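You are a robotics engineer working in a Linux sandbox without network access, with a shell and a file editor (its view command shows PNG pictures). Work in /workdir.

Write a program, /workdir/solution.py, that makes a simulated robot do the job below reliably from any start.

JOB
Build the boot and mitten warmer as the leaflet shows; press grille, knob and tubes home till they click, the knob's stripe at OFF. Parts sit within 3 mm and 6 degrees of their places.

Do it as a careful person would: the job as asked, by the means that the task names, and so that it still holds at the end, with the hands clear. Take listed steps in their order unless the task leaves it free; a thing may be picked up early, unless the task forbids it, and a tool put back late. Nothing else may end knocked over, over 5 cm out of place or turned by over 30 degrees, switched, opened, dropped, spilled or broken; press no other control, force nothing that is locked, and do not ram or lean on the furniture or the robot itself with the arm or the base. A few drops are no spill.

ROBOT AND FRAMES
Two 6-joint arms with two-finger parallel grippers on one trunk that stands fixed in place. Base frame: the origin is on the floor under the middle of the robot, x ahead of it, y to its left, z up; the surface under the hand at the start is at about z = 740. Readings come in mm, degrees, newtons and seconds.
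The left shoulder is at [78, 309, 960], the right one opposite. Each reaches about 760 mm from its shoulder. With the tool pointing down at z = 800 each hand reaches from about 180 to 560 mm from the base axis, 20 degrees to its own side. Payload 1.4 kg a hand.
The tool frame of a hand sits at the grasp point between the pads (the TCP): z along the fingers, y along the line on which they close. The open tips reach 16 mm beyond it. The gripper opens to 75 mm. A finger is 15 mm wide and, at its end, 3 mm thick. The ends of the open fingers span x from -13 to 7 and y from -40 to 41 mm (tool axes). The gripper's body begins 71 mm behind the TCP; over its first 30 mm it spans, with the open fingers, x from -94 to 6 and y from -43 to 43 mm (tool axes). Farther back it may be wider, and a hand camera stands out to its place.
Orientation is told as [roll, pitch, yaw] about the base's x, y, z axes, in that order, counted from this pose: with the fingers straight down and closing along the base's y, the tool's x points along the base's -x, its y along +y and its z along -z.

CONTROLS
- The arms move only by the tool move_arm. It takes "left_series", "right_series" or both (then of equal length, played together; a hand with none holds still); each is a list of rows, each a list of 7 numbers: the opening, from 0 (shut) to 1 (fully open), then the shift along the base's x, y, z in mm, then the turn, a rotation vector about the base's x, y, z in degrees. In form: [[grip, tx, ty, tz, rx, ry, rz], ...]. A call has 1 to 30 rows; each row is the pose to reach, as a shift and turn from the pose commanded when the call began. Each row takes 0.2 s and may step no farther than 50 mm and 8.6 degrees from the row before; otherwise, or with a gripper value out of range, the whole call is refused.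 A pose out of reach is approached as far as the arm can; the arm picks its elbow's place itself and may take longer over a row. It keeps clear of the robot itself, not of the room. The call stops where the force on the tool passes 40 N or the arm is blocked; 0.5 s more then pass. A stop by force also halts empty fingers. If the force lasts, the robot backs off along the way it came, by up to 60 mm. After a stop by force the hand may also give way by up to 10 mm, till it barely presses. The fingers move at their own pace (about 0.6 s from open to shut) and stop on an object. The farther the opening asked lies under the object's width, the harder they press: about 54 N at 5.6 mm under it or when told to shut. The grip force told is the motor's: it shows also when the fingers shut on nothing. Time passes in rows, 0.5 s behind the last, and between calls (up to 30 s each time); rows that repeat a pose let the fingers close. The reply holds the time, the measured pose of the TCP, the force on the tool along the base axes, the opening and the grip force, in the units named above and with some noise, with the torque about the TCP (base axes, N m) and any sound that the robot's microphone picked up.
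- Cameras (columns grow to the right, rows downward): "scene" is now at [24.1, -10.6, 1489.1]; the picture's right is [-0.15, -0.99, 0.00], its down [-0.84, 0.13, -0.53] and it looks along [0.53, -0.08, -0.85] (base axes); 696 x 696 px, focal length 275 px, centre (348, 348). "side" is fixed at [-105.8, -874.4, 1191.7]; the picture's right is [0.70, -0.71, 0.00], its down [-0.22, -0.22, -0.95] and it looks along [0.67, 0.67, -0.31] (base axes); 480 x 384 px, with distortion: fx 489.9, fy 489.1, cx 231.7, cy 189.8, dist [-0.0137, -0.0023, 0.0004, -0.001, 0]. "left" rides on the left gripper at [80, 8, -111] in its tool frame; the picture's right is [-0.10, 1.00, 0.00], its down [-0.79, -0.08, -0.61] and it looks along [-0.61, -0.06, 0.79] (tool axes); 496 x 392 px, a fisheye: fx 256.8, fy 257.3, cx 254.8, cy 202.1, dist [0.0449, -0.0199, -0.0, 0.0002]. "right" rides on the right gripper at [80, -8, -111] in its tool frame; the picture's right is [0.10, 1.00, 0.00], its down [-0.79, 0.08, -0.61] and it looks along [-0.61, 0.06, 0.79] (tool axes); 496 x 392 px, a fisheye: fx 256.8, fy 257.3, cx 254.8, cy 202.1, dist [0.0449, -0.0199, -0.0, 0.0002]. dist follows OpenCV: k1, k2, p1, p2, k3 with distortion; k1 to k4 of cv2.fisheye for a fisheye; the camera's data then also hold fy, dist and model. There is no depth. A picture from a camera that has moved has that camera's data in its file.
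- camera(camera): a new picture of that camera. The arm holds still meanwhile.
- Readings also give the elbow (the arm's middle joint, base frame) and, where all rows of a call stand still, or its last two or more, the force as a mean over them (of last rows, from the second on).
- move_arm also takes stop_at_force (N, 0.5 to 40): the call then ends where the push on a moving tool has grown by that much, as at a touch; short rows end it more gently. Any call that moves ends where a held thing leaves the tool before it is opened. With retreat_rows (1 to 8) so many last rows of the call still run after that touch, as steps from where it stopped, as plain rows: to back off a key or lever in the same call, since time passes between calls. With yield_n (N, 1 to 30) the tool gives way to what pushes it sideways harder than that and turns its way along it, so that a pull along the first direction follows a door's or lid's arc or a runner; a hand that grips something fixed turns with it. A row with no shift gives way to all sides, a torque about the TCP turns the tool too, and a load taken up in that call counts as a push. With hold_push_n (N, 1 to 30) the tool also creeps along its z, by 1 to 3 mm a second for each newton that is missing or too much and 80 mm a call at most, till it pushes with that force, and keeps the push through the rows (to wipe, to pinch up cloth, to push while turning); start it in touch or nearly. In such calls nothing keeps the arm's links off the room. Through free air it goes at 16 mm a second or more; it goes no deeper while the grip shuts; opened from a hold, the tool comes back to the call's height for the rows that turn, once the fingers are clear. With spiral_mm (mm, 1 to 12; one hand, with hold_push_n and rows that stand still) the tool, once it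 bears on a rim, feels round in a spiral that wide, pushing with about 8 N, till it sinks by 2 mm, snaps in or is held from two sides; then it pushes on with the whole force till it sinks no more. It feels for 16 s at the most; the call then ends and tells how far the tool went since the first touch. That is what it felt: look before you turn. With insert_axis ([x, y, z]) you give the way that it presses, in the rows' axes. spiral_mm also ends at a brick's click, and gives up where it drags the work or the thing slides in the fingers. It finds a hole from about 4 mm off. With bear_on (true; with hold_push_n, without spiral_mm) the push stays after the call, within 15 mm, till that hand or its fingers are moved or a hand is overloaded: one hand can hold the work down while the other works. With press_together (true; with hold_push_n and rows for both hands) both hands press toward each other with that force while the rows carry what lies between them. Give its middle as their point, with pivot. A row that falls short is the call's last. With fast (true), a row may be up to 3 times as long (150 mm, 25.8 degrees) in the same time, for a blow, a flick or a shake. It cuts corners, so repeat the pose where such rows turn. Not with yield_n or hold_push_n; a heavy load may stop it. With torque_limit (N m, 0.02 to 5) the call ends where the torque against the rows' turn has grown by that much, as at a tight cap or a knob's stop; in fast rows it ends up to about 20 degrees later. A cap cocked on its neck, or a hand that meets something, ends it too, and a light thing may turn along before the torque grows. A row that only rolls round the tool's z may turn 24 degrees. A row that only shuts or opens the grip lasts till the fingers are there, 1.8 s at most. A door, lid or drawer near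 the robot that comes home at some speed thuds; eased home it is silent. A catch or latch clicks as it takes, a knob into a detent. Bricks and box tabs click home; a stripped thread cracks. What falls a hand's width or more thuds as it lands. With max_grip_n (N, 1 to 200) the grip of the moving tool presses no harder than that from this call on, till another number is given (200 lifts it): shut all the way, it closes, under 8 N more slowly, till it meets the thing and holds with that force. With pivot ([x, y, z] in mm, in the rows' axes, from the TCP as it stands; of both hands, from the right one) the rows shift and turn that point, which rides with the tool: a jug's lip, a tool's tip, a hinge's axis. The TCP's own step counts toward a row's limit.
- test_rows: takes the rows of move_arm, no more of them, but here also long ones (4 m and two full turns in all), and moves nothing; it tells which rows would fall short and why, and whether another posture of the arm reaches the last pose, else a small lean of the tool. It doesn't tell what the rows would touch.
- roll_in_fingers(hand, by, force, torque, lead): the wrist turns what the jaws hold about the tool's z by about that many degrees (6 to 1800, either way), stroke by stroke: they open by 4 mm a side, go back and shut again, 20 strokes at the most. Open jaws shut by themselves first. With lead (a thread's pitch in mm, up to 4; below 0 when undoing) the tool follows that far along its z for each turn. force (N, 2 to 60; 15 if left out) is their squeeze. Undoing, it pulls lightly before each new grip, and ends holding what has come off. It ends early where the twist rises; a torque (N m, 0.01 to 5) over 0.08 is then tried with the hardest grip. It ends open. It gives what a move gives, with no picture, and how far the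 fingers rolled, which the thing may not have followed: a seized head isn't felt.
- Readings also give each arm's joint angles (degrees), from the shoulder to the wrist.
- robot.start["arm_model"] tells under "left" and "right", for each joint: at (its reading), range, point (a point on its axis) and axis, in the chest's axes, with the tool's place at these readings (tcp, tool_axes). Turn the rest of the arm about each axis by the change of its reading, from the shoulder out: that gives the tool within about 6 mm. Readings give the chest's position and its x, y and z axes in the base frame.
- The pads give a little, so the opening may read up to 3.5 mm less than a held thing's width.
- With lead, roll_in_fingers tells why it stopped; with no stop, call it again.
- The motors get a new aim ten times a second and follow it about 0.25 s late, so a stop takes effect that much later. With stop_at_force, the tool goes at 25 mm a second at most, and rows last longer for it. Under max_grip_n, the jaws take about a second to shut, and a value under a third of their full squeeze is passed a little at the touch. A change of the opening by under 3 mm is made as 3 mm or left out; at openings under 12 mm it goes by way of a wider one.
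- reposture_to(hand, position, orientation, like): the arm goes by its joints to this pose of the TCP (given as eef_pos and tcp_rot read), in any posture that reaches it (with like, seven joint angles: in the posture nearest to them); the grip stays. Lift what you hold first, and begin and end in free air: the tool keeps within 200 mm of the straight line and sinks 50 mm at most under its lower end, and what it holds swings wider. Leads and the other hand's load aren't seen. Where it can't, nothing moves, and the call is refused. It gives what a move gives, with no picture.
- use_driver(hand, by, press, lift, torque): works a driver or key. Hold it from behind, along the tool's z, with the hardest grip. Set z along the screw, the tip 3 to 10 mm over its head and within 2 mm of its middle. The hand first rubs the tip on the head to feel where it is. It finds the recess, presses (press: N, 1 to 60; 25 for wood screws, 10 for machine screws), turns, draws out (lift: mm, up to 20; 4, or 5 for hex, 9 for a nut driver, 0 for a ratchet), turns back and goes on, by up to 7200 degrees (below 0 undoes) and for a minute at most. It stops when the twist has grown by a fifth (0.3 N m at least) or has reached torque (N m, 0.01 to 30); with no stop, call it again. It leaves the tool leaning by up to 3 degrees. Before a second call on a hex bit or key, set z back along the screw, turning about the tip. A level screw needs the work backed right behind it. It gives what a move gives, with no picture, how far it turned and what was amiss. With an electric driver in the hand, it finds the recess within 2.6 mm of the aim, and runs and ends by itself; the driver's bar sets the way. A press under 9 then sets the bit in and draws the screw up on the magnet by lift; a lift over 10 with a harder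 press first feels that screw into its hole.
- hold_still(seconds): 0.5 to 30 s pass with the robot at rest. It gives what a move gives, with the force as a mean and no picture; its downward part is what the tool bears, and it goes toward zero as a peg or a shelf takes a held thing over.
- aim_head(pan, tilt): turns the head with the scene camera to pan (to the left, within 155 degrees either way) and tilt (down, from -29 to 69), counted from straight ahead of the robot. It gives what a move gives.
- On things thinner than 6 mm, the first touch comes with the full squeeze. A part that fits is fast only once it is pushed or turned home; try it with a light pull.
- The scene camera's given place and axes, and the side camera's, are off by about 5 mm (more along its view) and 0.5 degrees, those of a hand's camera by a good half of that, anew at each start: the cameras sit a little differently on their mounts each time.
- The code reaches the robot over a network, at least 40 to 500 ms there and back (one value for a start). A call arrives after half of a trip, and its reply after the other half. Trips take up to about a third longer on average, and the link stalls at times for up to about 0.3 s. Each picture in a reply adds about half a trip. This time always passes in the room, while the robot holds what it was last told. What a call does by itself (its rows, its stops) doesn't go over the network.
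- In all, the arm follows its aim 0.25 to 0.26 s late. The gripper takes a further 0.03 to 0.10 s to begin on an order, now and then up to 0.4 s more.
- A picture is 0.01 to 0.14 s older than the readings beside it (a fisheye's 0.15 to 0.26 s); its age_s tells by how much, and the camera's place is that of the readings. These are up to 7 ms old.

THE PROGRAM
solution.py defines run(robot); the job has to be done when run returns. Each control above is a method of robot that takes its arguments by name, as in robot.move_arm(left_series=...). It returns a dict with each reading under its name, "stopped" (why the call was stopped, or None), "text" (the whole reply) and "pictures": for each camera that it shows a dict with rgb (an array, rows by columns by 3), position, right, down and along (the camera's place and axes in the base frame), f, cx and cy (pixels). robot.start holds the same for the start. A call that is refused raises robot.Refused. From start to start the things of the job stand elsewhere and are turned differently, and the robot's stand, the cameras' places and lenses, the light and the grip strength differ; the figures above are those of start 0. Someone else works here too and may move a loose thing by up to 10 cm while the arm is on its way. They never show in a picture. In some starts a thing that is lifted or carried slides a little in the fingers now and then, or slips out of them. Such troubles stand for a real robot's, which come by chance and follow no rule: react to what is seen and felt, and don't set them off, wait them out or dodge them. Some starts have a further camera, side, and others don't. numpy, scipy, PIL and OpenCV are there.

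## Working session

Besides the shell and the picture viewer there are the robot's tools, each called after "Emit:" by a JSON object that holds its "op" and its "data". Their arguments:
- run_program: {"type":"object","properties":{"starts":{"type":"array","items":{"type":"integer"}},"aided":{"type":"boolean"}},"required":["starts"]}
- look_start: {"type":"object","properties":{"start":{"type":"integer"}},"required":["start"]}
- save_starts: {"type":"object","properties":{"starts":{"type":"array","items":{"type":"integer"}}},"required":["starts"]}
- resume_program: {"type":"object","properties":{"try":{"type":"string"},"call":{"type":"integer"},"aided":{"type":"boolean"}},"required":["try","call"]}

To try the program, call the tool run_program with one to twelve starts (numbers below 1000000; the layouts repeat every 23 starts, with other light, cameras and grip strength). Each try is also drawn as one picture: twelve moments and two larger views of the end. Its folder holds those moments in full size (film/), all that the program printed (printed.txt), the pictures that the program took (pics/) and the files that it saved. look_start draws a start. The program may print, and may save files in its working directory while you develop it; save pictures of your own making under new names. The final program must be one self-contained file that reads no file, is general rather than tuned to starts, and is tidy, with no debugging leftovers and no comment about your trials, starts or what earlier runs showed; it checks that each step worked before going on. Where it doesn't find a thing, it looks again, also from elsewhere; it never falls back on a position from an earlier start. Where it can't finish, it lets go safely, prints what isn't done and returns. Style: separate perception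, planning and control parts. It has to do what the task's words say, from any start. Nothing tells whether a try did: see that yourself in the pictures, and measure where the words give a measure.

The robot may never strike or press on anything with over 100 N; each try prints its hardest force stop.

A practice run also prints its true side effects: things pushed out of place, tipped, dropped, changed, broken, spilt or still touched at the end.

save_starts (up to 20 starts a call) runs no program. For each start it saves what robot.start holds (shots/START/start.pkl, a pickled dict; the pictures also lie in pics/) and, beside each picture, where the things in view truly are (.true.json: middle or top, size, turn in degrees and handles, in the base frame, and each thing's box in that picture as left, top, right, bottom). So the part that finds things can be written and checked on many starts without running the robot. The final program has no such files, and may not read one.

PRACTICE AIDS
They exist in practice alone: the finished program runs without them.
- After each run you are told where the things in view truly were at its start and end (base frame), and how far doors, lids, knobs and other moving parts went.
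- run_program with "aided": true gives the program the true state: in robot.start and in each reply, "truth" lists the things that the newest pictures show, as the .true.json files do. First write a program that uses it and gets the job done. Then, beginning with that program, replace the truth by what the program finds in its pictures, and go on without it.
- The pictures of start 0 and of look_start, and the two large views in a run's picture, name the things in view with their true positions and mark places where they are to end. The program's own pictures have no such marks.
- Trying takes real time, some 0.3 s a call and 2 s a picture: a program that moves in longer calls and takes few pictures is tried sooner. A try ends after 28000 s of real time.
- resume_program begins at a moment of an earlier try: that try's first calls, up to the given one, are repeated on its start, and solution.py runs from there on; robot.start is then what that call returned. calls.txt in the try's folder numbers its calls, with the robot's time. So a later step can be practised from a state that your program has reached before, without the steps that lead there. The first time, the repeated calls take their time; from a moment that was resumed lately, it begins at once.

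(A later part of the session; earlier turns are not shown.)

```bash
cd /workdir; cat src/c_kit.py src/d_calibration.py
```

```text
# ======================================================================================
# Model of the kit
# ======================================================================================

TABLE_HEIGHT = 740.0
TABLE = Solid(shift(700, 0, TABLE_HEIGHT - 100), (900, 1200, 100))
WORK_AREA = np.array([[180.0, -760.0], [1000.0, 760.0]])      # where things are looked for


class Shape:
    """A body made of convex pieces, each given by points whose hull it is."""

    def __init__(self, colour, hulls, seeds):
        self.colour, self.hulls = colour, hulls
        self.seeds = np.stack(grid([-seeds, 0, seeds], [-seeds, 0, seeds], 0), -1)

    def outwards(self, points, directions, eye):
        return unit(np.cross(points - eye, directions))

    def core(self, pose, outline):
        """Points that are seen well within the outline."""
        return (outline[::2] + origin(pose)) / 2

    def contours(self, pose, eye):
        """Like the outline, with any edges that show within it."""
        return self.outline(pose, eye)

    def outline(self, pose, eye, count=120):
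        """Points on the outline as an eye sees it, and its direction there, anticlockwise."""
        along = unit(origin(pose) - eye)
        across = unit(np.cross(along, [0.01, 1, 0.02]))
        axes = np.array([across, np.cross(across, along), along]).T

        def flatten(points):
            local = (points - eye) @ axes
            return local[:, :2] / np.maximum(local[:, 2:], 1)

        loops = []
        for hull in self.hulls:
            points = apply(pose, hull)
            order = cv2.convexHull(np.float32(1000 * flatten(points)), returnPoints=False)[:, 0]
            loops.append(points[np.r_[order, order[0]]])
        flats = [flatten(loop) for loop in loops]
        lengths = [np.r_[0, np.cumsum(np.linalg.norm(np.diff(f, axis=0), axis=1))] for f in flats]
        step = max(length[-1] for length in lengths) / count
        points, directions = [], []
        for loop, length in zip(loops, lengths):
            at = np.interp(np.arange(step / 2, length[-1], step), length, np.arange(len(loop)))
            k = at.astype(int)
            way = loop[k + 1] - loop[k]
            spots = loop[k] + (at - k)[:, None] * way
            outside = np.ones(len(k), bool)
            for other, flat in zip(loops, flats):
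                if other is not loop:
                    normals = unit(np.diff(flat, axis=0)[:, ::-1] * [1, -1])
                    beyond = ((flatten(spots)[:, None] - flat[:-1]) * normals).sum(-1).max(1)
                    outside &= beyond > step / 4
            points.append(spots[outside])
            directions.append(unit(way[outside]))
        return np.concatenate(points), np.concatenate(directions)


class Block(Shape):
    """A box that stands on the table, with its origin in the middle of its top."""

    def __init__(self, colour, size, clutter=0.0):
        self.half, self.clutter = np.array(size) / 2, clutter
        self.top = TABLE_HEIGHT + size[2]
        super().__init__(colour, [Solid(shift(0, 0, -self.half[2]), self.half).corners()], 20)

    def solids(self, pose):
        """The box, and a bar for the pegs or other clutter along its top."""
        box = Solid(pose @ shift(0, 0, -self.half[2]), self.half)
        bar = Solid(pose, (self.half[0] - 22, 13, self.clutter))
        return [box, bar] if self.clutter else [box]

    def stances(self):
        return shift(0, 0, self.top) @ turn(2, np.arange(0, 180, 5) * DEG)


class Plate(Block):
    """A block that is known by the outline of its top and of the holes (x, y, radius) in it."""

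    def __init__(self, colour, size, holes):
        super().__init__(colour, size)
        corners = np.array([(1, -1, 0), (1, 1, 0), (-1, 1, 0), (-1, -1, 0)]) * self.half
        points, directions = [], []
        for a, b in zip(corners, np.roll(corners, -1, 0)):
            points.append(np.linspace(a, b, int(np.linalg.norm(b - a) / 5))[1:-1])
            directions.append(np.tile(unit(b - a), (len(points[-1]), 1)))
        angles = np.arange(0, 360, 9) * DEG
        spokes = np.c_[np.cos(angles), np.sin(angles), 0 * angles]
        for x, y, radius in holes:
            points.append([x, y, 0] + radius * spokes)
            directions.append(np.cross(spokes, UP))
        self.points, self.directions = np.concatenate(points), np.concatenate(directions)

    def outline(self, pose, eye, count=120):
        every = 1 if count > 100 else 4
        return apply(pose, self.points[::every]), self.directions[::every] @ pose[:3, :3].T

    def outwards(self, points, directions, eye):
        return np.cross(directions, UP)

    def core(self, pose, outline):
        return apply(pose, np.c_[np.arange(-140, 141, 20), np.full(15, 5), np.zeros(15)])

    def stances(self):
        return shift(0, 0, self.top) @ turn(2, np.arange(0, 360, 5) * DEG)


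class Tent(Shape):
    """A folded card that stands on the table, with its origin in the middle of its front."""

    def __init__(self, colour, width, height, lean):
        self.half, self.lean = np.array([0, width / 2, height / 2]), lean
        super().__init__(colour, [Solid(np.eye(4), self.half).corners()], 40)

    def solids(self, pose):
        return [Solid(pose @ shift(45, 0, 0), self.half + [52, 8, 8])]

    def stances(self):
        return (turn(2, np.arange(-45, 46, 3) * DEG)
                @ shift(0, 0, TABLE_HEIGHT + self.half[2] * np.cos(self.lean)) @ turn(1, self.lean))


class Kind(Shape):
    """A turned part, its origin halfway up its axis.

    Each profile lists (radius, height) of a convex piece; `holds` are the heights at which
    the pads may take it, and `width` is its diameter there.
    """

    def __init__(self, name, colour, profiles, width, holds):
        self.name, self.width = name, width
        self.length = max(z for profile in profiles for _, z in profile)
        self.radius = max(r for profile in profiles for r, _ in profile)
        self.holds = np.array(holds) - self.length / 2
        self.profiles = [np.array(profile, float) - [0, self.length / 2] for profile in profiles]
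        angles = np.arange(48) * np.pi / 24
        spokes = np.c_[np.cos(angles), np.sin(angles), 0 * angles]
        super().__init__(colour, [np.concatenate([r * spokes + z * UP for r, z in profile])
                                  for profile in self.profiles], 5)

    def solids(self, pose):
        return [Solid(pose @ shift(0, 0, (p[0, 1] + p[-1, 1]) / 2),
                      (p[:, 0].max(), (p[-1, 1] - p[0, 1]) / 2)) for p in self.profiles]

    def balls(self):
        """Centres and radii of balls that fill the part."""
        balls = []
        for profile in self.profiles:
            radius, low, high = profile[:, 0].max(), profile[0, 1], profile[-1, 1]
            r = min(radius, (high - low) / 2, 8)
            for z, a in zip(*grid(np.linspace(low + r, high - r, int((high - low) / 16) + 1),
                                  np.arange(8) * np.pi / 4)):
                balls.append(((radius - r) * np.cos(a), (radius - r) * np.sin(a), z, r))
        return np.array(balls)[:, :3], np.array(balls)[:, 3]

    def standing(self):
        return shift(0, 0, TABLE_HEIGHT + self.length / 2)

    def lying(self, headings):
        return shift(0, 0, TABLE_HEIGHT + self.radius) @ turn(2, headings) @ turn(1, np.pi / 2)

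    def stances(self):
        """How the part is laid out at first, over the origin."""
        return self.standing()[None]

    def fallen_stances(self):
        return self.lying(np.arange(0, 360 if self.length > 2 * self.radius else 0, 10) * DEG)


class Tube(Kind):
    BORE = 13.0

    def __init__(self, name, colour, length, holds):
        super().__init__(name, colour, [[(15.8, 0), (15.8, length)]], 31.5, holds)

    def stances(self):
        return shift(0, 0, 2) @ self.lying(np.arange(0, 180, 7.5) * DEG)

    def fallen_stances(self):
        return self.standing()[None]

    def contours(self, pose, eye):
        """The outline, the near mouth, and what shows of the far mouth through it."""
        points, directions = self.outline(pose, eye)
        eye = apply(inverse(pose), [eye])[0]
        if abs(eye[2]) < self.length / 2 + 0.25 * np.hypot(eye[0], eye[1]):
            return points, directions
        sense = np.sign(eye[2])
        angles = np.arange(0, 360, 6) * DEG
        spokes = np.c_[np.cos(angles), np.sin(angles), 0 * angles]
        near, far = (self.BORE * spokes + end * self.length / 2 * UP for end in (sense, -sense))
        through = far + (eye - far) * self.length / (abs(eye[2]) + self.length / 2)
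        shown = np.hypot(through[:, 0], through[:, 1]) < self.BORE - 1.5
        round_it = sense * np.cross(spokes, UP) @ pose[:3, :3].T
        return (np.concatenate([points, apply(pose, near), apply(pose, far[shown])]),
                np.concatenate([directions, round_it, round_it[shown]]))


SPIGOT = [(11, 0), (12, 2), (12, 18)]
IMPELLER = Kind("impeller", "yellow", [[(21.8, 0), (21.8, 3), (18, 8)], [(6.8, 6), (6.8, 26)]],
                13, [20, 23])
GRILLE = Kind("grille", "teal", [[(22.5, 0), (24, 2), (24, 7)], [(27.7, 6.5), (27.7, 21)]],
              55, [13, 16, 18.5])
KNOB = Kind("knob", "red", [[(15.6, 0), (15.6, 17), (13.6, 19)]], 31, [11, 14, 16.5])
CARTRIDGE = Kind("cartridge", "dark", [[(11.6, 0), (12.85, 2), (12.85, 40)]], 25, [31, 34, 37])
SHORT_TUBE = Tube("short tube", "grey", 90, [45, 57, 69, 80])
LONG_TUBE = Tube("long tube", "dark", 135, [68, 84, 99, 113, 125])
MITTEN = Kind("mitten nozzle", "blue",
              [SPIGOT, [(17.2, 17.5), (17.4, 34), (14.2, 62), (12.5, 70), (9.4, 75), (4.5, 78)]],
              34, [28, 36, 44, 53])
BOOT = Kind("boot nozzle", "orange",
            [SPIGOT, [(16, 17.5), (19.7, 22), (22.3, 28), (22.9, 44), (21.1, 56), (17.2, 64),
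                      (10.5, 67), (2, 68.6)]], 45, [34, 40, 46, 53])
TUBES = (SHORT_TUBE, LONG_TUBE)

WELL, SHAFT = (-95.0, -34.0), (105.0, -34.0)
CARTRIDGE_HOLES = [(-20.0, -34.0), (36.0, -34.0)]
MIDDLE_SOCKETS = [(-37.0, 38.0), (37.0, 38.0)]
OUTER_SOCKETS = [(-111.0, 38.0), (111.0, 38.0)]
BASE = Plate("white", (298, 147.8, 55),
             [(*WELL, 24.4)] + [(*hole, 13.05) for hole in CARTRIDGE_HOLES]
             + [(*hole, 15.9) for hole in MIDDLE_SOCKETS + OUTER_SOCKETS])
TUBE_BOARD = Block("pine", (250, 70, 12), clutter=14)
NOZZLE_RACK = Block("pine", (250, 70, 18))
LEAFLET = Tent("white", 420, 301, 30.5 * DEG)


@dataclass(eq=False)
class Seat:
    """The place of one part; heights count from the base's top."""
    kind: Kind
    spot: tuple
    bottom: float           # of the part when it is home
    depth: float            # how far it sinks from where it first can touch
    clicks: bool = False
    on: "Seat" = None       # the seat of the part that carries it
    recess: float = 0.0     # how far the fingertips may follow the part into the base

    def pose(self):
        """In the base's frame; the knob's stripe, its x axis, points to OFF."""
        return shift(*self.spot, self.bottom + self.kind.length / 2) @ turn(2, np.pi / 2)


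def leaflet_steps():
    """The seats in the leaflet's order; those within one list may be filled in any order."""
    short = [Seat(SHORT_TUBE, spot, -20, 20, True) for spot in MIDDLE_SOCKETS]
    long = [Seat(LONG_TUBE, spot, -20, 20, True) for spot in OUTER_SOCKETS]
    return [[Seat(IMPELLER, WELL, -20, 20, recess=14)],
            [Seat(GRILLE, WELL, -6, 6, True)],
            [Seat(KNOB, SHAFT, 1, 11, True)],
            [Seat(CARTRIDGE, spot, -20, 20) for spot in CARTRIDGE_HOLES],
            short, [Seat(MITTEN, tube.spot, 53, 17, on=tube) for tube in short],
            long, [Seat(BOOT, tube.spot, 98, 17, on=tube) for tube in long]]


@dataclass(eq=False)
class Thing:
    """One thing in the room; its pose is None while nobody knows where it is."""
    shape: Shape
    pose: np.ndarray = None
    doubt: np.ndarray = None        # the covariance of its pose, once measured from close by
    last_place: np.ndarray = None   # where it was before it was lost
    seat: Seat = None
    held: bool = False
    clicked: bool = False

    def rest_at(self, pose, seat=None):
        self.pose, self.seat, self.doubt, self.held, self.clicked = pose, seat, None, False, False

    def lose(self):
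        if self.pose is not None:
            self.last_place = origin(self.pose)
        self.rest_at(None)


class World:
    """What is believed about the things on the table."""

    def __init__(self, steps):
        self.base = Thing(BASE)
        self.parts = [Thing(seat.kind) for step in steps for seat in step]
        self.fixtures = [Thing(LEAFLET), Thing(NOZZLE_RACK), Thing(TUBE_BOARD)]
        self.table_edge = None          # corners of the table top, anticlockwise

    def spots(self, area, step, inset=0.0):
        """A grid over an area (two corners) of the table, at height 0."""
        spots = np.stack(grid(*(np.arange(a, b + 1, step) for a, b in area.T), 0), -1)
        if self.table_edge is not None:
            for a, b in zip(self.table_edge, np.roll(self.table_edge, -1, 0)):
                spots = spots[(spots[:, :2] - a) @ unit([a[1] - b[1], b[0] - a[0]]) > inset]
        return spots

    def raised(self, spots):
        """The same spots, set on top of the base or the boards where these lie."""
        spots = spots.copy()
        for thing in self.known(self.parts):
            if isinstance(thing.shape, Block):
                local = np.abs(apply(inverse(thing.pose), spots))
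                spots[(local < thing.shape.half)[:, :2].all(1), 2] = thing.shape.top - TABLE_HEIGHT
        return spots

    def known(self, without=()):
        return [thing for thing in [self.base] + self.fixtures + self.parts
                if thing.pose is not None and thing not in without]

    def loose(self, kind=None):
        return [part for part in self.parts
                if part.seat is None and not part.held and kind in (None, part.shape)]

    def part_in(self, seat):
        return next((part for part in self.parts if seat and part.seat is seat), None)

    def solids(self, without=()):
        solids = [solid for thing in self.known(without) for solid in thing.shape.solids(thing.pose)]
        if self.base.pose is not None and not any(part.seat for part in self.parts if part.shape is KNOB):
            solids.append(Solid(self.base.pose @ shift(*SHAFT, 6), (3, 6)))
        return solids

    def place_base(self, pose):
        """Moves the base, and with it all that is built in."""
        for part in self.parts:
            if part.seat:
                part.pose = pose @ inverse(self.base.pose) @ part.pose
        self.base.pose = pose

    def goal(self, seat):
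        """The pose that a part is to have in a seat."""
        carrier = self.part_in(seat.on)
        if carrier is None:
            return self.base.pose @ seat.pose()
        return carrier.pose @ inverse(seat.on.pose()) @ seat.pose()


# ======================================================================================
# Calibration: where arms, cameras and base truly are
# ======================================================================================

def spread(mm, degrees):
    return np.sqrt(np.diag(variances(mm, degrees)))


class Calibration:
    """A Kalman filter for the errors of both arms and of the cameras, and for the base's pose.

    The world is the frame in which the table is level and the base stood where the head
    camera first saw it.  Methods that take a state `x` also take a stack of states.
    """

    ARM_ERRORS = {
        "mount": spread(9, 1.3),
        "offset": np.full(6, 2.0) * DEG,
        "sag": np.array([0, 0.05, 0.08, 0.15, 0.15, 0.15]) * DEG,         # per N m
        "play": np.array([0.1, 0.02, 0.02, 0.05, 0.05, 0.05]) * DEG,
        "tool": spread(1.5, 0.3),
        "camera": spread(2.5, 0.35),
        "wander": spread(0.5, 0.12),               # what is left over, and changes with posture
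    }
    USUAL_SAG = np.array([0, 0.04, 0.1, 0.2, 0.2, 0]) * DEG
    USUAL_PLAY = np.array([-0.13, 0, 0, 0, 0, 0]) * DEG

    def __init__(self):
        blocks = {(side, name): size for side in MIRROR for name, size in self.ARM_ERRORS.items()}
        blocks.update(scene=spread(6, 0.6), base=spread(0, 0))
        self.at = {key: slice(6 * k, 6 * k + 6) for k, key in enumerate(blocks)}
        self.x = np.zeros(6 * len(blocks))
        self.P = np.diag(np.concatenate(list(blocks.values())) ** 2)
        self.first_base = np.eye(4)
        self.last_posture = {side: np.zeros(6) for side in MIRROR}

    def error(self, key, x=None):
        return (self.x if x is None else x)[..., self.at[key]]

    def base(self, x=None):
        return displaced(self.first_base, self.error("base", x))

    def joint_errors(self, side, q, play, x=None):
        return (self.error((side, "offset"), x)
                + (self.error((side, "sag"), x) + self.USUAL_SAG) * gravity_torques(side, q)
                + (self.error((side, "play"), x) + self.USUAL_PLAY) * play)

    def ends(self, side, x=None):
        """The corrections that come before and after the arm's nominal chain."""
        centre = shift(shoulder(side))
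        return (centre @ twist(self.error((side, "mount"), x)) @ inverse(centre),
                twist(self.error((side, "tool"), x) + self.error((side, "wander"), x)))

    def tool(self, side, q, play=0, x=None):
        """The true pose of the tool for joint readings."""
        before, after = self.ends(side, x)
        return before @ forward(side, q + self.joint_errors(side, q, play, x)) @ after

    def joints(self, side, T, play=0):
        """The joint readings at which the tool truly has a pose."""
        before, after = self.ends(side)
        q = solve_joints(side, inverse(before) @ T @ inverse(after))
        return q - self.joint_errors(side, q, play)

    def link_balls(self, side, q):
        centres, radii = link_balls(side, q + self.joint_errors(side, q, 0))
        return apply(self.ends(side)[0], centres), radii

    def hand_camera(self, side, q, play, x=None):
        mount = nominal_camera(side) @ twist(self.error((side, "camera"), x))
        return self.tool(side, q, play, x) @ mount

    def scene_camera(self, told, x=None):
        return told @ twist(self.error("scene", x))

    def doubt_base(self, mm, degrees):
        """Allows for the base having slid on the table."""
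        self.P[self.at["base"], self.at["base"]] += variances((mm, mm, 0), (0, 0, degrees))

    def move_base(self, pose):
        """Takes the base to have been put down near a new pose."""
        self.first_base = pose
        self.x[self.at["base"]] = 0
        self.P[self.at["base"], :] = self.P[:, self.at["base"]] = 0

    def note_posture(self, side, q):
        """Forgets as much of the arm's wandering error as it has moved since the last picture."""
        kept = np.exp(-np.abs(q - self.last_posture[side]).max() / (20 * DEG))
        self.last_posture[side] = q
        at = self.at[side, "wander"]
        self.x[at] *= kept
        self.P[at, :] *= kept
        self.P[:, at] *= kept
        self.P[at, at] += (1 - kept ** 2) * np.diag(self.ARM_ERRORS["wander"] ** 2)

    def linearise(self, appears, x):
        """A predicted pose at state x, and how it changes with the state."""
        poses = appears(np.vstack([x, x + 1e-4 * np.eye(len(x))]))
        return poses[0], difference(poses[0], poses[1:]).T / 1e-4

    def uncertainty(self, appears):
        H = self.linearise(appears, self.x)[1]
        return H @ self.P @ H.T

    def surprise(self, appears, seen, covariance):
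        """By how many standard deviations a seen pose differs from what was expected."""
        expected, H = self.linearise(appears, self.x)
        miss = difference(expected, seen)
        return np.sqrt(miss @ np.linalg.solve(H @ self.P @ H.T + covariance, miss))

    def observe(self, appears, seen, covariance):
        """Takes in a seen pose, which the function `appears` predicts from the state."""
        x = self.x
        for _ in range(3):
            expected, H = self.linearise(appears, x)
            gain = self.P @ H.T @ np.linalg.inv(H @ self.P @ H.T + covariance)
            x = self.x + gain @ (difference(expected, seen) + H @ (x - self.x))
        kept = np.eye(len(x)) - gain @ H
        self.x, self.P = x, kept @ self.P @ kept.T + gain @ covariance @ gain.T
```

```bash
cd /workdir; cat src/e_vision.py
```

```text
# ======================================================================================
# Perception: what one picture shows
# ======================================================================================

EDGE_BIAS = 0.4         # pixels by which blur may seem to grow or shrink a whole outline
TABLE_RGB = np.array([125.0, 97.0, 71.0])
COLOURS = {     # ranges of log lightness, log red/green and log blue/green, balanced on the table
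    "white": [((5.0, 9), (-0.13, 0.12), (-0.13, 0.18))],
    "grey": [((4.47, 5.4), (-0.12, 0.11), (-0.12, 0.18))],
    "dark": [((0, 4.5), (-0.25, 0.12), (-0.15, 0.18)), ((0, 3.85), (-1, 0.3), (-1, 0.2)),
             ((0, 4.9), (-2, -0.1), (-2, -0.12))],
    "teal": [((0, 4.7), (-0.35, -0.045), (-0.2, 0.1))],
    "blue": [((0, 9), (-3, -0.22), (0.16, 3))],
    "red": [((0, 9), (0.45, 4), (-0.5, 0.2))],
    "orange": [((0, 9), (0.36, 0.9), (-4, -0.55))],
    "yellow": [((0, 9), (0.0, 0.34), (-4, -0.62))],
    "pine": [((4.72, 9), (0.1, 0.32), (-0.6, -0.3))],
    "table": [((4.1, 5.0), (0.13, 0.34), (-0.4, -0.15))],
}
COLOURS["drab"] = COLOURS["grey"] + COLOURS["dark"] + COLOURS["teal"]
SHADES = {"grey": "drab", "dark": "drab", "teal": "drab"}       # what their edges may look like


class View:
    """A picture with the pose of its camera; `hidden` marks where it shows nothing of use."""

    def __init__(self, picture, pose):
        self.pose = pose
        self.rgb = cv2.GaussianBlur(np.float32(picture["rgb"]), (0, 0), 0.6)
        self.focal = np.array([picture["f"], picture.get("fy", picture["f"])], float)
        self.centre = np.array([picture["cx"], picture["cy"]], float)
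        self.fisheye = picture["dist"] if picture.get("model") == "fisheye" else None
        self.hidden = np.ones(self.rgb.shape[:2], np.float32)
        self.hidden[3:-3, 3:-3] = 0
        if self.fisheye is not None:
            rows, columns = np.indices(self.hidden.shape)
            self.hidden[np.hypot(columns - self.centre[0], rows - self.centre[1]) > 268] = 1
        if self.fisheye is None:
            self.centre -= 0.5
        self.tones, self.likenesses = None, {}
        self.rims = np.zeros_like(self.hidden)          # marks the edges of the base's top
        self.shows_base = False

    @property
    def eye(self):
        return origin(self.pose)

    def pixels(self, points):
        local = (points - self.eye) @ self.pose[:3, :3]
        if self.fisheye is None:
            return self.centre + self.focal * local[..., :2] / np.maximum(local[..., 2:], 1)
        off_axis = np.hypot(local[..., 0], local[..., 1]) + 1e-9
        angle = np.minimum(np.arctan2(off_axis, local[..., 2]), 1.5)
        bent = angle * np.polyval([*self.fisheye[::-1], 1], angle ** 2)
        return self.centre + self.focal * local[..., :2] * (bent / off_axis)[..., None]

    def sample(self, image, pixels):
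        flat = np.float32(np.clip(pixels, -9, 2000)).reshape(-1, 2)
        padded = np.resize(flat, (len(flat) // 1000 + 1, 1000, 2))
        values = cv2.remap(image, padded, None, cv2.INTER_LINEAR, borderMode=cv2.BORDER_REPLICATE)
        return values.reshape(-1, *image.shape[2:])[:len(flat)].reshape(
            pixels.shape[:-1] + image.shape[2:])

    def pixel_size(self, point):
        """How many mm a pixel spans at a point."""
        return np.linalg.norm(point - self.eye) / self.focal[0]

    def cover(self, image, points, grown=2):
        """Marks the hull of some points in an image."""
        hull = cv2.convexHull(np.int32(np.round(np.clip(self.pixels(points), -3000, 3000))))
        cv2.fillConvexPoly(image, hull, 1)
        cv2.polylines(image, [hull], True, 1, 2 * grown + 1)

    def mark_rims(self, points, directions):
        ends = np.int32(np.round(self.pixels(points[:, None] + directions[:, None] * [[-2.5], [2.5]])))
        cv2.polylines(self.rims, list(ends), False, 1, 3)

    def hide_balls(self, centres, radii):
        ahead = (centres - self.eye) @ self.pose[:3, 2]
        for pixel, depth, radius in zip(self.pixels(centres), ahead, radii):
            if depth > radius:
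                size = int(self.focal[0] * radius / depth) + 2
                cv2.circle(self.hidden, tuple(int(v) for v in pixel), size, 1, -1)

    def table_colour(self, solids):
        """The colour of the bare table, or None if too little of it is in view."""
        points = np.stack(grid(np.arange(300, 720, 12), np.arange(-480, 480, 12), TABLE_HEIGHT), -1)
        colours = self.sample(self.rgb, self.pixels(points[self.sees(points, solids, 10)]))
        red, green, blue = colours.T
        colours = colours[(red > 1.1 * green) & (green > 1.1 * blue)]
        return np.median(colours, 0) if len(colours) > 150 else None

    def balance(self, table_colour):
        logs = np.log(self.rgb * np.float32(TABLE_RGB / table_colour) + 12)
        self.tones = (logs.mean(-1), logs[..., 0] - logs[..., 1], logs[..., 2] - logs[..., 1])

    def likeness(self, colour):
        """An image of how well, from 0 to 1, each pixel matches a colour."""
        if colour not in self.likenesses:
            matches = [np.min([np.minimum(tone - low, high - tone) / blur for tone, (low, high), blur
                               in zip(self.tones, ranges, (0.25, 0.08, 0.08))], 0)
                       for ranges in COLOURS[colour]]
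            self.likenesses[colour] = np.float32(np.clip(0.5 + np.max(matches, 0), 0, 1))
        return self.likenesses[colour]

    def trace(self, shape, pose, solids):
        """The points of a shape's contours that are in view, their pixels, their outward
        normals in the picture, and their share of all."""
        points, directions = shape.contours(pose, self.eye)
        seen = self.sees(points, solids)
        points, pixels = points[seen], self.pixels(points[seen])
        normals = unit(self.pixels(points + 0.1 * directions[seen]) - pixels)[:, ::-1] * [-1, 1]
        return points, pixels, normals, seen.mean()

    def sees(self, points, solids=(), margin=2.0):
        seen = self.sample(self.hidden, self.pixels(points)) < 0.01
        for solid in solids:
            outside = solid.distance(points) > margin
            seen &= ~np.where(outside, solid.hides(self.eye, points, margin),
                              solid.hides(self.eye, points, -1.5))
        return seen


def filled(corners):
    """Corner points together with points on all the lines between them."""
    corners = np.array(corners, float)
    return np.linspace(corners[:, None], corners[None, :], 6).reshape(-1, 3)


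class Fingers:
    """The fingers at some opening, as the camera on their hand sees them."""

    BACK_EDGE = np.array([(-13, 0.0, 8), (-45, 1.75, -30)])         # y counts out from the pad
    OUTER_EDGE = np.array([(5.6, 3.3, 13), (5.9, 7.5, -11.7), (6.3, 19.7, -42)])
    CORNERS = [(6, 0.3, 15.5), (-7, 0, 15.5), (-13, 0, 8), (-50, 2, -36), (-94, 4, -58),
               (6, 4, -68), (6, 2.5, 15.5), (6, 22, -47), (6, 23, -68), (-94, 23, -68)]

    def __init__(self, opening):
        self.opening = opening

    def placed(self, points, sign):
        return (np.array(points, float) + [0, self.opening / 2, 0]) * [1, sign, 1]

    def contours(self, pose, eye):
        points, directions = [], []
        for sign, (edge, sense) in itertools.product((-1, 1), ((self.BACK_EDGE, 1),
                                                               (self.OUTER_EDGE, -1))):
            line = apply(pose, self.placed(edge, sign))
            for a, b in zip(line, line[1:]):
                points.append(np.linspace(a, b, 22)[1:-1])
                directions.append(np.tile(sense * sign * unit(b - a), (20, 1)))
        return np.concatenate(points), np.concatenate(directions)

    def hide(self, view, tool):
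        hulls = [self.placed(self.CORNERS, -1), self.placed(self.CORNERS, 1),
                 np.stack(grid([-94, 6], [-45, 45], [-78, -64]), -1),
                 np.stack(grid([-75, -8], [-36, 36], [-190, -78]), -1)]
        for hull in hulls:
            view.cover(view.hidden, apply(tool, filled(hull)))


def find_edges(view, pixels, normals, reach, inside):
    """The offsets along their normals of edges near some pixels, and which of them are clear.

    `inside` names the colour within the outline, or is the step in colour that leads into it.
    """
    steps = np.arange(-reach - 1.5, reach + 1.6, 0.5)
    probes = pixels[:, None] + steps[:, None] * normals[:, None]
    colours = view.sample(view.rgb, probes)
    slopes = colours[:, :-2] - colours[:, 2:]
    steps, probes = steps[1:-1], probes[:, 1:-1]
    appeal = np.exp(-0.5 * (steps / reach) ** 2)
    if isinstance(inside, str):
        slopes = np.linalg.norm(slopes, axis=-1)
        inner, outer = (view.sample(view.likeness(inside), probes + way * normals[:, None])
                        for way in (-2, 2))
        appeal = appeal * (0.15 + inner) * (1.25 - outer) * (1 - view.sample(view.rims, probes))
    else:
        slopes = slopes @ unit(inside)
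    peaks = np.zeros(slopes.shape, bool)
    peaks[:, 2:-2] = slopes[:, 2:-2] >= np.maximum(slopes[:, 1:-3], slopes[:, 3:-1])
    scores = slopes * appeal * (peaks & (slopes > 6))
    best = scores.argmax(1).clip(2)
    before, peak, after = (slopes[np.arange(len(best)), best + k] for k in (-2, 0, 2))
    offsets = steps[best] + np.clip((before - after) / (2 * (before - 2 * peak + after) - 1e-6), -1, 1)
    free = view.sample(view.hidden, pixels + offsets[:, None] * normals) < 0.01
    return offsets, (scores.max(1, initial=0) > 0.5) & free


@dataclass
class Fit:
    pose: np.ndarray
    covariance: np.ndarray
    support: float          # the share of the visible outline that lies on an edge
    visible: float          # the share of the outline that is in view


def fit_pose(views, shape, start, prior, solids=(), reaches=(6, 4, 2, 2), contrast=None,
             expected=None):
    """Fits a shape's outline to the edges in some views.

    `prior` is the covariance of its pose about the expected one, by default about the start.
    """
    pose, expected = start, start if expected is None else expected
    trust = np.diag(np.full(7, EDGE_BIAS ** -2))
    trust[:6, :6] = np.linalg.inv(prior + variances(1e-3, 1e-4))
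    for reach in reaches:
        slopes, offsets, shown, visible = [], [], 0, 0
        for view in views:
            points, pixels, normals, share = view.trace(shape, pose, solids)
            shown, visible = shown + len(points), visible + share / len(views)
            offset, clear = find_edges(view, pixels, normals, reach,
                                       SHADES.get(shape.colour, shape.colour) if contrast is None
                                       else contrast)
            moved = view.pixels(points[:, None] + 0.1 * np.eye(3)) - pixels[:, None]
            slope = (moved * normals[:, None]).sum(-1) / 0.1
            turning = np.cross(points - origin(pose), slope)
            slopes.append(np.c_[slope, turning, np.ones(len(slope))][clear])
            offsets.append(offset[clear])
        slopes, offsets = np.concatenate(slopes), np.concatenate(offsets)
        step, pull = np.zeros(7), trust[:, :6] @ difference(pose, expected)
        for scale in reach * np.array([1, 0.5, 0.3, 0.2, 0.2]):
            weights = 1 / (1 + ((offsets - slopes @ step) / scale) ** 2) / 0.7 ** 2
            information = slopes.T @ (weights[:, None] * slopes) + trust
            step = np.linalg.solve(information, slopes.T @ (weights * offsets) + pull)
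        pose = displaced(pose, step[:6])
    support = (np.abs(offsets - slopes @ step) < 0.9).sum() / max(shown, 1)
    return Fit(pose, np.linalg.inv(information)[:6, :6], support, visible)


def edge_scores(view, shape, pose, changes, solids):
    """How well a shape's contours lie on edges after each of many small changes to its pose."""
    points, _, normals, _ = view.trace(shape, pose, solids)
    pixels = view.pixels(apply(displaced(pose, changes) @ inverse(pose), points[::2]))
    inner, outer = pixels - 1.7 * normals[::2], pixels + 1.7 * normals[::2]
    a, b = view.sample(view.rgb, inner), view.sample(view.rgb, outer)
    steps = np.minimum(np.linalg.norm(a - b, axis=-1) / (0.1 * (a + b).mean(-1) + 16), 1)
    like = view.likeness(SHADES.get(shape.colour, shape.colour))
    steps *= 0.7 + 0.3 * (view.sample(like, inner) - view.sample(like, outer))
    return (steps * (1 - view.sample(np.maximum(view.hidden, view.rims), pixels))).sum(1)


def fit_widely(views, shape, start, prior, solids=()):
    """Like `fit_pose`, from the most promising of many poses that the prior allows."""
    random = np.random.default_rng(0)
    values, vectors = np.linalg.eigh(prior)
    scale = (vectors * np.sqrt(values.clip(0))).T
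    draws, starts = np.zeros((1, 6)), [start]
    for scatter, count in ((1.2, 2400), (0.3, 1200), (0.1, 600)):
        draws = np.resize(draws, (count, 6)) + scatter * random.normal(size=(count, 6))
        scores = sum(edge_scores(view, shape, start, draws @ scale, solids) for view in views)
        draws = draws[np.argsort(-scores)[:count // 30]]
        starts += list(displaced(start, draws[:2] @ scale))
    fits = [fit_pose(views, shape, pose, prior, solids, (3, 2, 2), expected=start) for pose in starts]
    trust = np.linalg.inv(prior + variances(0.5, 0.5))

    def merit(fit):
        change = difference(start, fit.pose)
        return fit.support - 0.008 * change @ trust @ change

    return max(fits, key=merit)


def fit_near_or_far(view, shape, pose, near, far, solids=()):
    """Fits within a tight prior, unless a wide one allows a clearly better fit."""
    fit = fit_pose([view], shape, pose, near, solids, (5, 3, 2, 2))
    if fit.support < 0.75:
        wide = fit_widely([view], shape, pose, far, solids)
        if wide.support > fit.support + 0.15:
            return wide
    return fit


def match(view, shape, stance, shifts, blocked, slack):
    """How well a shape's colour fills its outline and ends there, for several shifts of a pose.

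    Returns scores, of which 1 is the best, and the shares of the outline that are in view.
    """
    points, directions = shape.outline(stance, view.eye, 40)
    band = slack + view.pixel_size(origin(stance))
    outwards = band * shape.outwards(points, directions, view.eye)
    probes = np.concatenate([points + outwards, points - outwards, shape.core(stance, points)])
    pixels = view.pixels(probes + shifts[:, None])
    like, free = view.sample(view.likeness(shape.colour), pixels), 1 - view.sample(blocked, pixels)
    n = len(points)
    outside = (like * free)[:, :n].sum(1) / (free[:, :n].sum(1) + 0.05 * n)
    inside = (like * free)[:, n:].sum(1) / (free[:, n:].sum(1) + 0.05 * n)
    return inside - outside, np.minimum(free[:, :n].mean(1), free[:, n:].mean(1))


def search(view, shape, stances, spots, blocked, step):
    """The best score and pose of a shape at spots a step apart, in stances given at the origin."""
    seeds = view.pixels(spots[:, None] + origin(stances[0]) + shape.seeds)
    coloured = view.sample(view.likeness(shape.colour) * (1 - blocked), seeds)
    spots = spots[coloured.mean(1) > 0.3]
    cells = np.unique(np.round(spots / 120), axis=0, return_inverse=True)[1].ravel()
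    best = (0.0, None)
    for cell, stance in itertools.product(np.unique(cells), stances):
        here = spots[cells == cell]
        middle = here.mean(0)
        scores, shown = match(view, shape, shift(middle) @ stance, here - middle, blocked, step / 2)
        scores = scores * np.clip(shown / 0.6, 0, 1)
        if scores.max() > best[0]:
            best = (scores.max(), shift(here[scores.argmax()]) @ stance)
    return best
```

```bash
cd /workdir; cat src/f_perception.py
```

```text
# ======================================================================================
# Perception: keeping the world model up to date
# ======================================================================================

BRIGHT_INSIDE = np.ones(3)


def area_around(point, reach):
    return np.array([point[:2] - reach, point[:2] + reach]).clip(*WORK_AREA)


def read_stripe(view, pose):
    """The knob's pose turned so that its x axis runs along the stripe; None if none is seen."""
    def paleness(frames, x, y):
        points = apply(frames, np.stack(grid(x, y, KNOB.length / 2 + 0.5), -1))
        pixels = view.pixels(points)
        return view.sample(view.rgb, pixels)[..., 1:].mean(-1) * (1 - view.sample(view.hidden, pixels))

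    spokes = pose @ turn(2, np.arange(0, 360, 3) * DEG)
    profile = paleness(spokes, np.arange(5.0, 12.5), [-0.7, 0.7]).mean(1)
    usual = np.median(profile)
    if profile.max() < 1.25 * usual + 10:
        return None
    pose = spokes[profile.argmax()]
    along, across = np.arange(4.0, 12.1), np.arange(-3.6, 3.7, 0.3)
    noise = 0.5 * view.pixel_size(origin(pose))
    for _ in range(2):
        pale = paleness(pose, along, across).reshape(len(along), -1) - usual
        pale = (pale - 0.3 * pale.max(1, keepdims=True)).clip(0) + 1e-6
        weights = np.r_[np.minimum(2 * pale.max(1) / pale.max(), 1) / noise, 1 / 0.8]
        middles = np.r_[pale @ across / pale.sum(1), 0]
        pose = pose @ turn(2, np.arctan(np.polyfit(np.r_[along, 0], middles, 1, w=weights)[0]))
    return pose


def leeway(shape, pose):
    """The covariance of a thing's pose as found from afar, given the ways in which it can lie."""
    if shape is LEAFLET:
        return variances((15, 15, 1), (0, 1, 4))
    if isinstance(shape, Block):
        return variances((6, 6, 0.7), (0, 0, 4))
    if np.abs(pose[2, 2]) > 0.9:
        return variances((6, 6, 1.5), (0.3, 0.3, 0))
    along = np.r_[0, 0, 0, pose[:3, 2]]
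    kept = np.eye(6) - np.outer(along, along)
    return kept @ variances((6, 6, 4), (5, 5, 6)) @ kept


class Perception:
    GOOD_MATCH = 0.4

    def __init__(self, robot, arms, world, calibration):
        self.robot, self.arms, self.world, self.calibration = robot, arms, world, calibration
        self.table_colours = {name: [] for name in ("scene", *MIRROR)}
        self.finger_looks = dict.fromkeys(MIRROR, 0)
        self.decoys = []            # shapes and poses that proved to be something else

    # ---- taking pictures ----

    def look(self, name):
        """A new view from a camera, calibrated on the base where that shows in it."""
        picture = self.robot.camera(camera=name)["pictures"][name]
        if name == "scene":
            told = shift(picture["position"])
            axes = np.array([picture["right"], picture["down"], picture["along"]]).T
            told[:3, :3] = Rotation.from_matrix(axes).as_matrix()
            camera = partial(self.calibration.scene_camera, told)
        else:
            arm = self.arms[name]
            self.calibration.note_posture(name, arm.q)
            camera = partial(self.calibration.hand_camera, name, arm.q, arm.play)
        view = View(picture, camera())
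        if name in MIRROR and self.finger_looks[name] < 3:
            self.calibrate_on_fingers(view, camera, self.arms[name])
        self.hide_arms(view, name)
        colours = self.table_colours[name]
        seen = view.table_colour(self.world.solids())
        if seen is not None:
            colours.append(seen)
        view.balance(np.median(colours, 0) if colours else TABLE_RGB)
        view.shows_base = self.calibrate_on_base(view, camera, name)
        if view.shows_base and name in MIRROR:
            view.mark_rims(*BASE.outline(self.world.base.pose, view.eye))
        return view

    def hide_arms(self, view, name):
        for side, arm in self.arms.items():
            if side == name:
                Fingers(arm.width).hide(view, arm.tool())
            else:
                centres, radii = self.calibration.link_balls(side, arm.q)
                view.hide_balls(centres, radii + 15)
                centres, radii = hand_balls(side, arm.width)
                view.hide_balls(apply(arm.tool(), centres), radii + 12)

    def calibrate_on_fingers(self, view, camera, arm):
        def appears(x):
            tool = self.calibration.tool(arm.side, arm.q, arm.play, x)
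            return view.pose @ inverse(camera(x)) @ tool

        fit = fit_pose([view], Fingers(arm.width), arm.tool(), variances(5, 0.6),
                       reaches=(9, 6, 4, 2, 2), contrast=-BRIGHT_INSIDE)
        if fit.support > 0.6:
            self.calibration.observe(appears, fit.pose, fit.covariance + variances(0.3, 0.2))
            self.finger_looks[arm.side] += 1
            view.pose = camera()

    def calibrate_on_base(self, view, camera, name):
        """Corrects the calibration by how the base appears; tells whether it was seen."""
        def appears(x):
            return view.pose @ inverse(camera(x)) @ self.calibration.base(x)

        def fit_base():
            start = self.world.base.pose
            doubt = self.calibration.uncertainty(appears)
            rough = np.trace(doubt[3:, 3:]) > (1.5 * DEG) ** 2 and name in MIRROR
            if rough:
                start = self.turned_to_fit(view, start, origin(self.arms[name].tool()))
            return fit_pose([view], BASE, start, 9 * doubt + variances(3, 0.5),
                            self.world.solids([self.world.base]), (7, 5, 3, 2, 2), BRIGHT_INSIDE)

        fit = None
        if self.world.base.pose is not None:
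            points = BASE.outline(self.world.base.pose, view.eye)[0]
            steepness = unit(view.eye - origin(self.world.base.pose))[2]
            if view.sees(points, self.world.solids([self.world.base])).mean() < 0.2 or steepness < 0.2:
                return False
            fit = fit_base()
        if fit is None or fit.support < 0.5:
            if not self.find_base(view):
                return False
            fit = fit_base()
            if fit.support < 0.5:
                return False
        covariance = fit.covariance + variances(0.1, 0.03)
        if self.calibration.surprise(appears, fit.pose, covariance) > 7:
            self.calibration.doubt_base(10, 2)
        self.calibration.observe(appears, fit.pose, covariance)
        self.world.place_base(self.calibration.base())
        view.pose = camera()
        return True

    @staticmethod
    def turned_to_fit(view, pose, pivot):
        """The base's pose, turned about the hand until its outline lies on the white plate."""
        light = cv2.GaussianBlur(view.rgb.min(2), (0, 0), 2)
        for span, step in ((7.5, 1.5), (1.5, 0.5)):
            angles = np.arange(-span, span + 0.1, step) * DEG
            turns = twist(np.stack(grid(0, 0, 0, angles, angles, angles), -1))
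            poses = shift(pivot) @ turns @ shift(-pivot) @ pose
            outwards = 3 * np.cross(BASE.directions, UP)
            inner, outer = (view.pixels(apply(poses, (BASE.points + way)[::3]))
                            for way in (-outwards, outwards))
            free = (1 - view.sample(view.hidden, inner)) * (1 - view.sample(view.hidden, outer))
            steps = np.clip(view.sample(light, inner) - view.sample(light, outer), -40, 40)
            pose = poses[(steps * free).sum(1).argmax()]
        return pose

    def find_base(self, view):
        last = self.world.base.pose
        area = WORK_AREA if last is None else area_around(origin(last), 130)
        stances = BASE.stances()
        if last is not None:
            stances = stances[np.abs(wrap(heading_of(stances) - heading_of(last))) < 60 * DEG]
        score, pose = search(view, BASE, stances, self.world.spots(area, 8), view.hidden, 8)
        if score < self.GOOD_MATCH:
            return False
        fit = fit_pose([view], BASE, pose, variances((10, 10, 0), (0, 0, 5)),
                       reaches=(8, 5, 3, 2, 2), contrast=BRIGHT_INSIDE)
        if fit.support < 0.45:
            return False
        self.calibration.move_base(shift(*origin(fit.pose)[:2], BASE.top)
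                                   @ turn(2, heading_of(fit.pose)))
        if last is not None:
            self.calibration.doubt_base(15, 3)
        self.world.place_base(self.calibration.base())
        return True

    # ---- loose things ----

    def find_table(self, view):
        spots = np.stack(np.meshgrid(*(np.arange(a, b, 5) for a, b in WORK_AREA.T), TABLE_HEIGHT), -1)
        wood = view.sample(view.likeness("table") * (1 - view.hidden), view.pixels(spots[:, :, 0]))
        wood = cv2.morphologyEx(np.uint8(wood > 0.6), cv2.MORPH_OPEN, np.ones((7, 7)))
        _, labels, stats, _ = cv2.connectedComponentsWithStats(wood)
        large = 1 + np.flatnonzero(stats[1:, cv2.CC_STAT_AREA] > 1000)
        points = np.float32(spots[np.isin(labels, large)][:, 0, :2])
        if len(points):
            self.world.table_edge = cv2.approxPolyDP(cv2.convexHull(points), 6, True)[:, 0]

    def claimed(self, view, thing):
        """An image that marks what is hidden or is known to show something else."""
        blocked = view.hidden.copy()
        others = [(other.shape, other.pose) for other in self.world.known([thing])
                  if isinstance(thing.shape, Block) or other.shape not in (TUBE_BOARD, NOZZLE_RACK)]
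        decoys = [decoy for decoy in self.decoys if decoy[0] is thing.shape and thing.pose is None]
        for shape, pose in others + decoys:
            for hull in shape.hulls:
                view.cover(blocked, apply(pose, hull if len(hull) > 8 else filled(hull)), 1)
        return blocked

    def is_there(self, view, thing):
        """Whether a thing still is where it is believed to be; None if the view cannot tell."""
        shifts = np.stack(grid(np.arange(-8, 9, 2.0), np.arange(-8, 9, 2.0), 0), -1)
        if view.sees(origin(thing.pose)[None] + thing.shape.seeds).mean() < 0.5:
            return None
        scores, shown = match(view, thing.shape, thing.pose, shifts, self.claimed(view, thing), 1)
        if shown[len(shown) // 2] < 0.6:
            return True if scores.max() > self.GOOD_MATCH else None
        return bool(scores.max() > 0.25)

    def find(self, view, thing, area, fallen=False):
        """Searches an area for a thing, also for it fallen over; tells whether it was found."""
        shape, is_part = thing.shape, isinstance(thing.shape, Kind)
        step = 8 if not is_part else 4 if shape in TUBES else 2.5
        spots = self.world.spots(area, step, 8)
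        if view.fisheye is not None:
            spots = spots[np.linalg.norm(spots + TABLE_HEIGHT * UP - view.eye, axis=1) < 480]
        blocked = self.claimed(view, thing)
        score, pose = search(view, shape, shape.stances(), spots, blocked, step)
        if is_part and fallen and len(shape.fallen_stances()):
            other = search(view, shape, shape.fallen_stances(), self.world.raised(spots), blocked, step)
            score, pose = other if other[0] > score + 0.03 else (score, pose)
        if score < (0.25 if isinstance(shape, Block) else self.GOOD_MATCH):
            return False
        if view.fisheye is None:
            level = np.diag([1, 1, 0.3, 0.3, 0.3, 1] if is_part else np.ones(6))
            pose = fit_pose([view], shape, pose, level @ leeway(shape, pose) @ level,
                            self.world.solids([thing]), (3, 2, 2)).pose
        turned = read_stripe(view, pose) if shape is KNOB else None
        thing.rest_at(pose if turned is None else turned)
        return True

    def take_stock(self, view, fallen=False):
        """Checks the loose things that a view shows, and searches it for moved and lost ones."""
        order = (LEAFLET, IMPELLER, KNOB, MITTEN, BOOT, GRILLE, SHORT_TUBE, LONG_TUBE, CARTRIDGE,
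                 NOZZLE_RACK, TUBE_BOARD)
        things = sorted(self.world.fixtures + self.world.loose(), key=lambda t: order.index(t.shape))
        from_afar = view.fisheye is None
        moved = {thing: thing.pose for thing in things if thing.pose is not None
                 and (from_afar or np.linalg.norm(origin(thing.pose) - view.eye) < 380)
                 and self.is_there(view, thing) is False}
        for thing in moved:
            thing.pose = None
        for thing in things:
            if thing in moved:
                if not self.find(view, thing, area_around(origin(moved[thing]), 130), True):
                    thing.pose = moved[thing]
            elif thing.pose is None and (from_afar or isinstance(thing.shape, Kind)):
                nearby = thing.last_place is not None and self.find(
                    view, thing, area_around(thing.last_place, 150), True)
                if not nearby:
                    self.find(view, thing, WORK_AREA, fallen)
        if from_afar:
            self.tell_boards_apart()

    def tell_boards_apart(self):
        """The two boards look alike from afar; the tubes' one is the one nearer to them."""
        boards = [thing for thing in self.world.fixtures if thing.shape is not LEAFLET]
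        tubes = [origin(part.pose) for part in self.world.loose()
                 if part.shape in TUBES and part.pose is not None]
        if len(tubes) == 4 and all(board.pose is not None for board in boards):
            boards.sort(key=lambda board: np.linalg.norm(origin(board.pose) - np.mean(tubes, 0)))
            for board, shape in zip(boards, (TUBE_BOARD, NOZZLE_RACK)):
                board.pose, board.shape = shift(0, 0, shape.top - board.shape.top) @ board.pose, shape

    def measure(self, view, thing):
        """Measures a loose thing's pose from close by; tells whether that worked."""
        solids, wide = self.world.solids([thing]), leeway(thing.shape, thing.pose)
        if view.trace(thing.shape, thing.pose, solids)[3] < 0.3:
            return False
        if thing.doubt is None:
            fit = fit_widely([view], thing.shape, thing.pose, wide, solids)
        else:
            fit = fit_near_or_far(view, thing.shape, thing.pose, thing.doubt, wide, solids)
        pose = read_stripe(view, fit.pose) if thing.shape is KNOB else fit.pose
        if fit.support < 0.45 or pose is None:
            return False
        thing.pose = pose if thing.shape is KNOB or isinstance(thing.shape, Block) else spun_like(
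            pose, thing.pose)
        thing.doubt = 4 * fit.covariance + variances(1.5 * view.pixel_size(origin(pose)), 0.4)
        return True

    def study(self, view, part):
        """Measures a part, searching the view if it has moved, and then the things next to it."""
        self.take_stock(view)
        if not self.measure(view, part):
            believed, gone = part.pose, self.is_there(view, part) is False
            part.lose()
            if not (self.find(view, part, area_around(part.last_place, 130), True)
                    and self.measure(view, part)):
                if gone:
                    self.decoys.append((part.shape, believed))
                part.pose = None if gone else believed
                return False
        for thing in self.world.loose() + self.world.fixtures:
            if thing is not part and thing.pose is not None and thing.shape is not LEAFLET:
                if min(solid.distance(origin(part.pose))
                       for solid in thing.shape.solids(thing.pose)) < 110:
                    self.measure(view, thing)
        return True

    # ---- parts in the hand and on the base ----

    def measure_held(self, view, part, tool, grasp):
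        """The tool's pose in the frame of the part that it holds; None if the part is not seen."""
        pose = tool @ inverse(grasp)
        near, far = (carried_over(variances((mm, 0.6, mm), (0.7, degrees, 0.7)), tool @ shift(PINCH),
                                  origin(pose)) for mm, degrees in ((1.3, 1.5), (6, 7)))
        fit = fit_near_or_far(view, part.shape, pose, near, far)
        if fit.support < 0.45:
            return None
        pose = spun_like(fit.pose, pose)
        turned = read_stripe(view, pose) if part.shape is KNOB else None
        return inverse(pose if turned is None else turned) @ tool

    def measure_seated(self, view, part):
        """Measures a built-in part; tells whether it is in its seat, None if the view cannot."""
        goal = spun_like(self.world.goal(part.seat), part.pose)
        solids = self.world.solids([part])
        lean = 2.5 if part.shape in TUBES and not part.clicked else 0.5
        prior = carried_over(variances((0.6, 0.6, 1.5), (lean, lean, 0)),
                             goal @ shift(0, 0, -part.shape.length / 2), origin(goal))
        fit = fit_pose([view], part.shape, goal, prior, solids, (5, 3, 2, 2))
        if fit.visible < 0.2:
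            return None
        points, pixels, normals, _ = view.trace(part.shape, fit.pose, solids)
        colour = view.likeness(SHADES.get(part.shape.colour, part.shape.colour))
        if fit.support < 0.4 or view.sample(colour, pixels - 3 * normals).mean() < 0.5:
            return False
        if part.shape in TUBES:
            part.pose = spun_like(fit.pose, part.pose)
        return True
```

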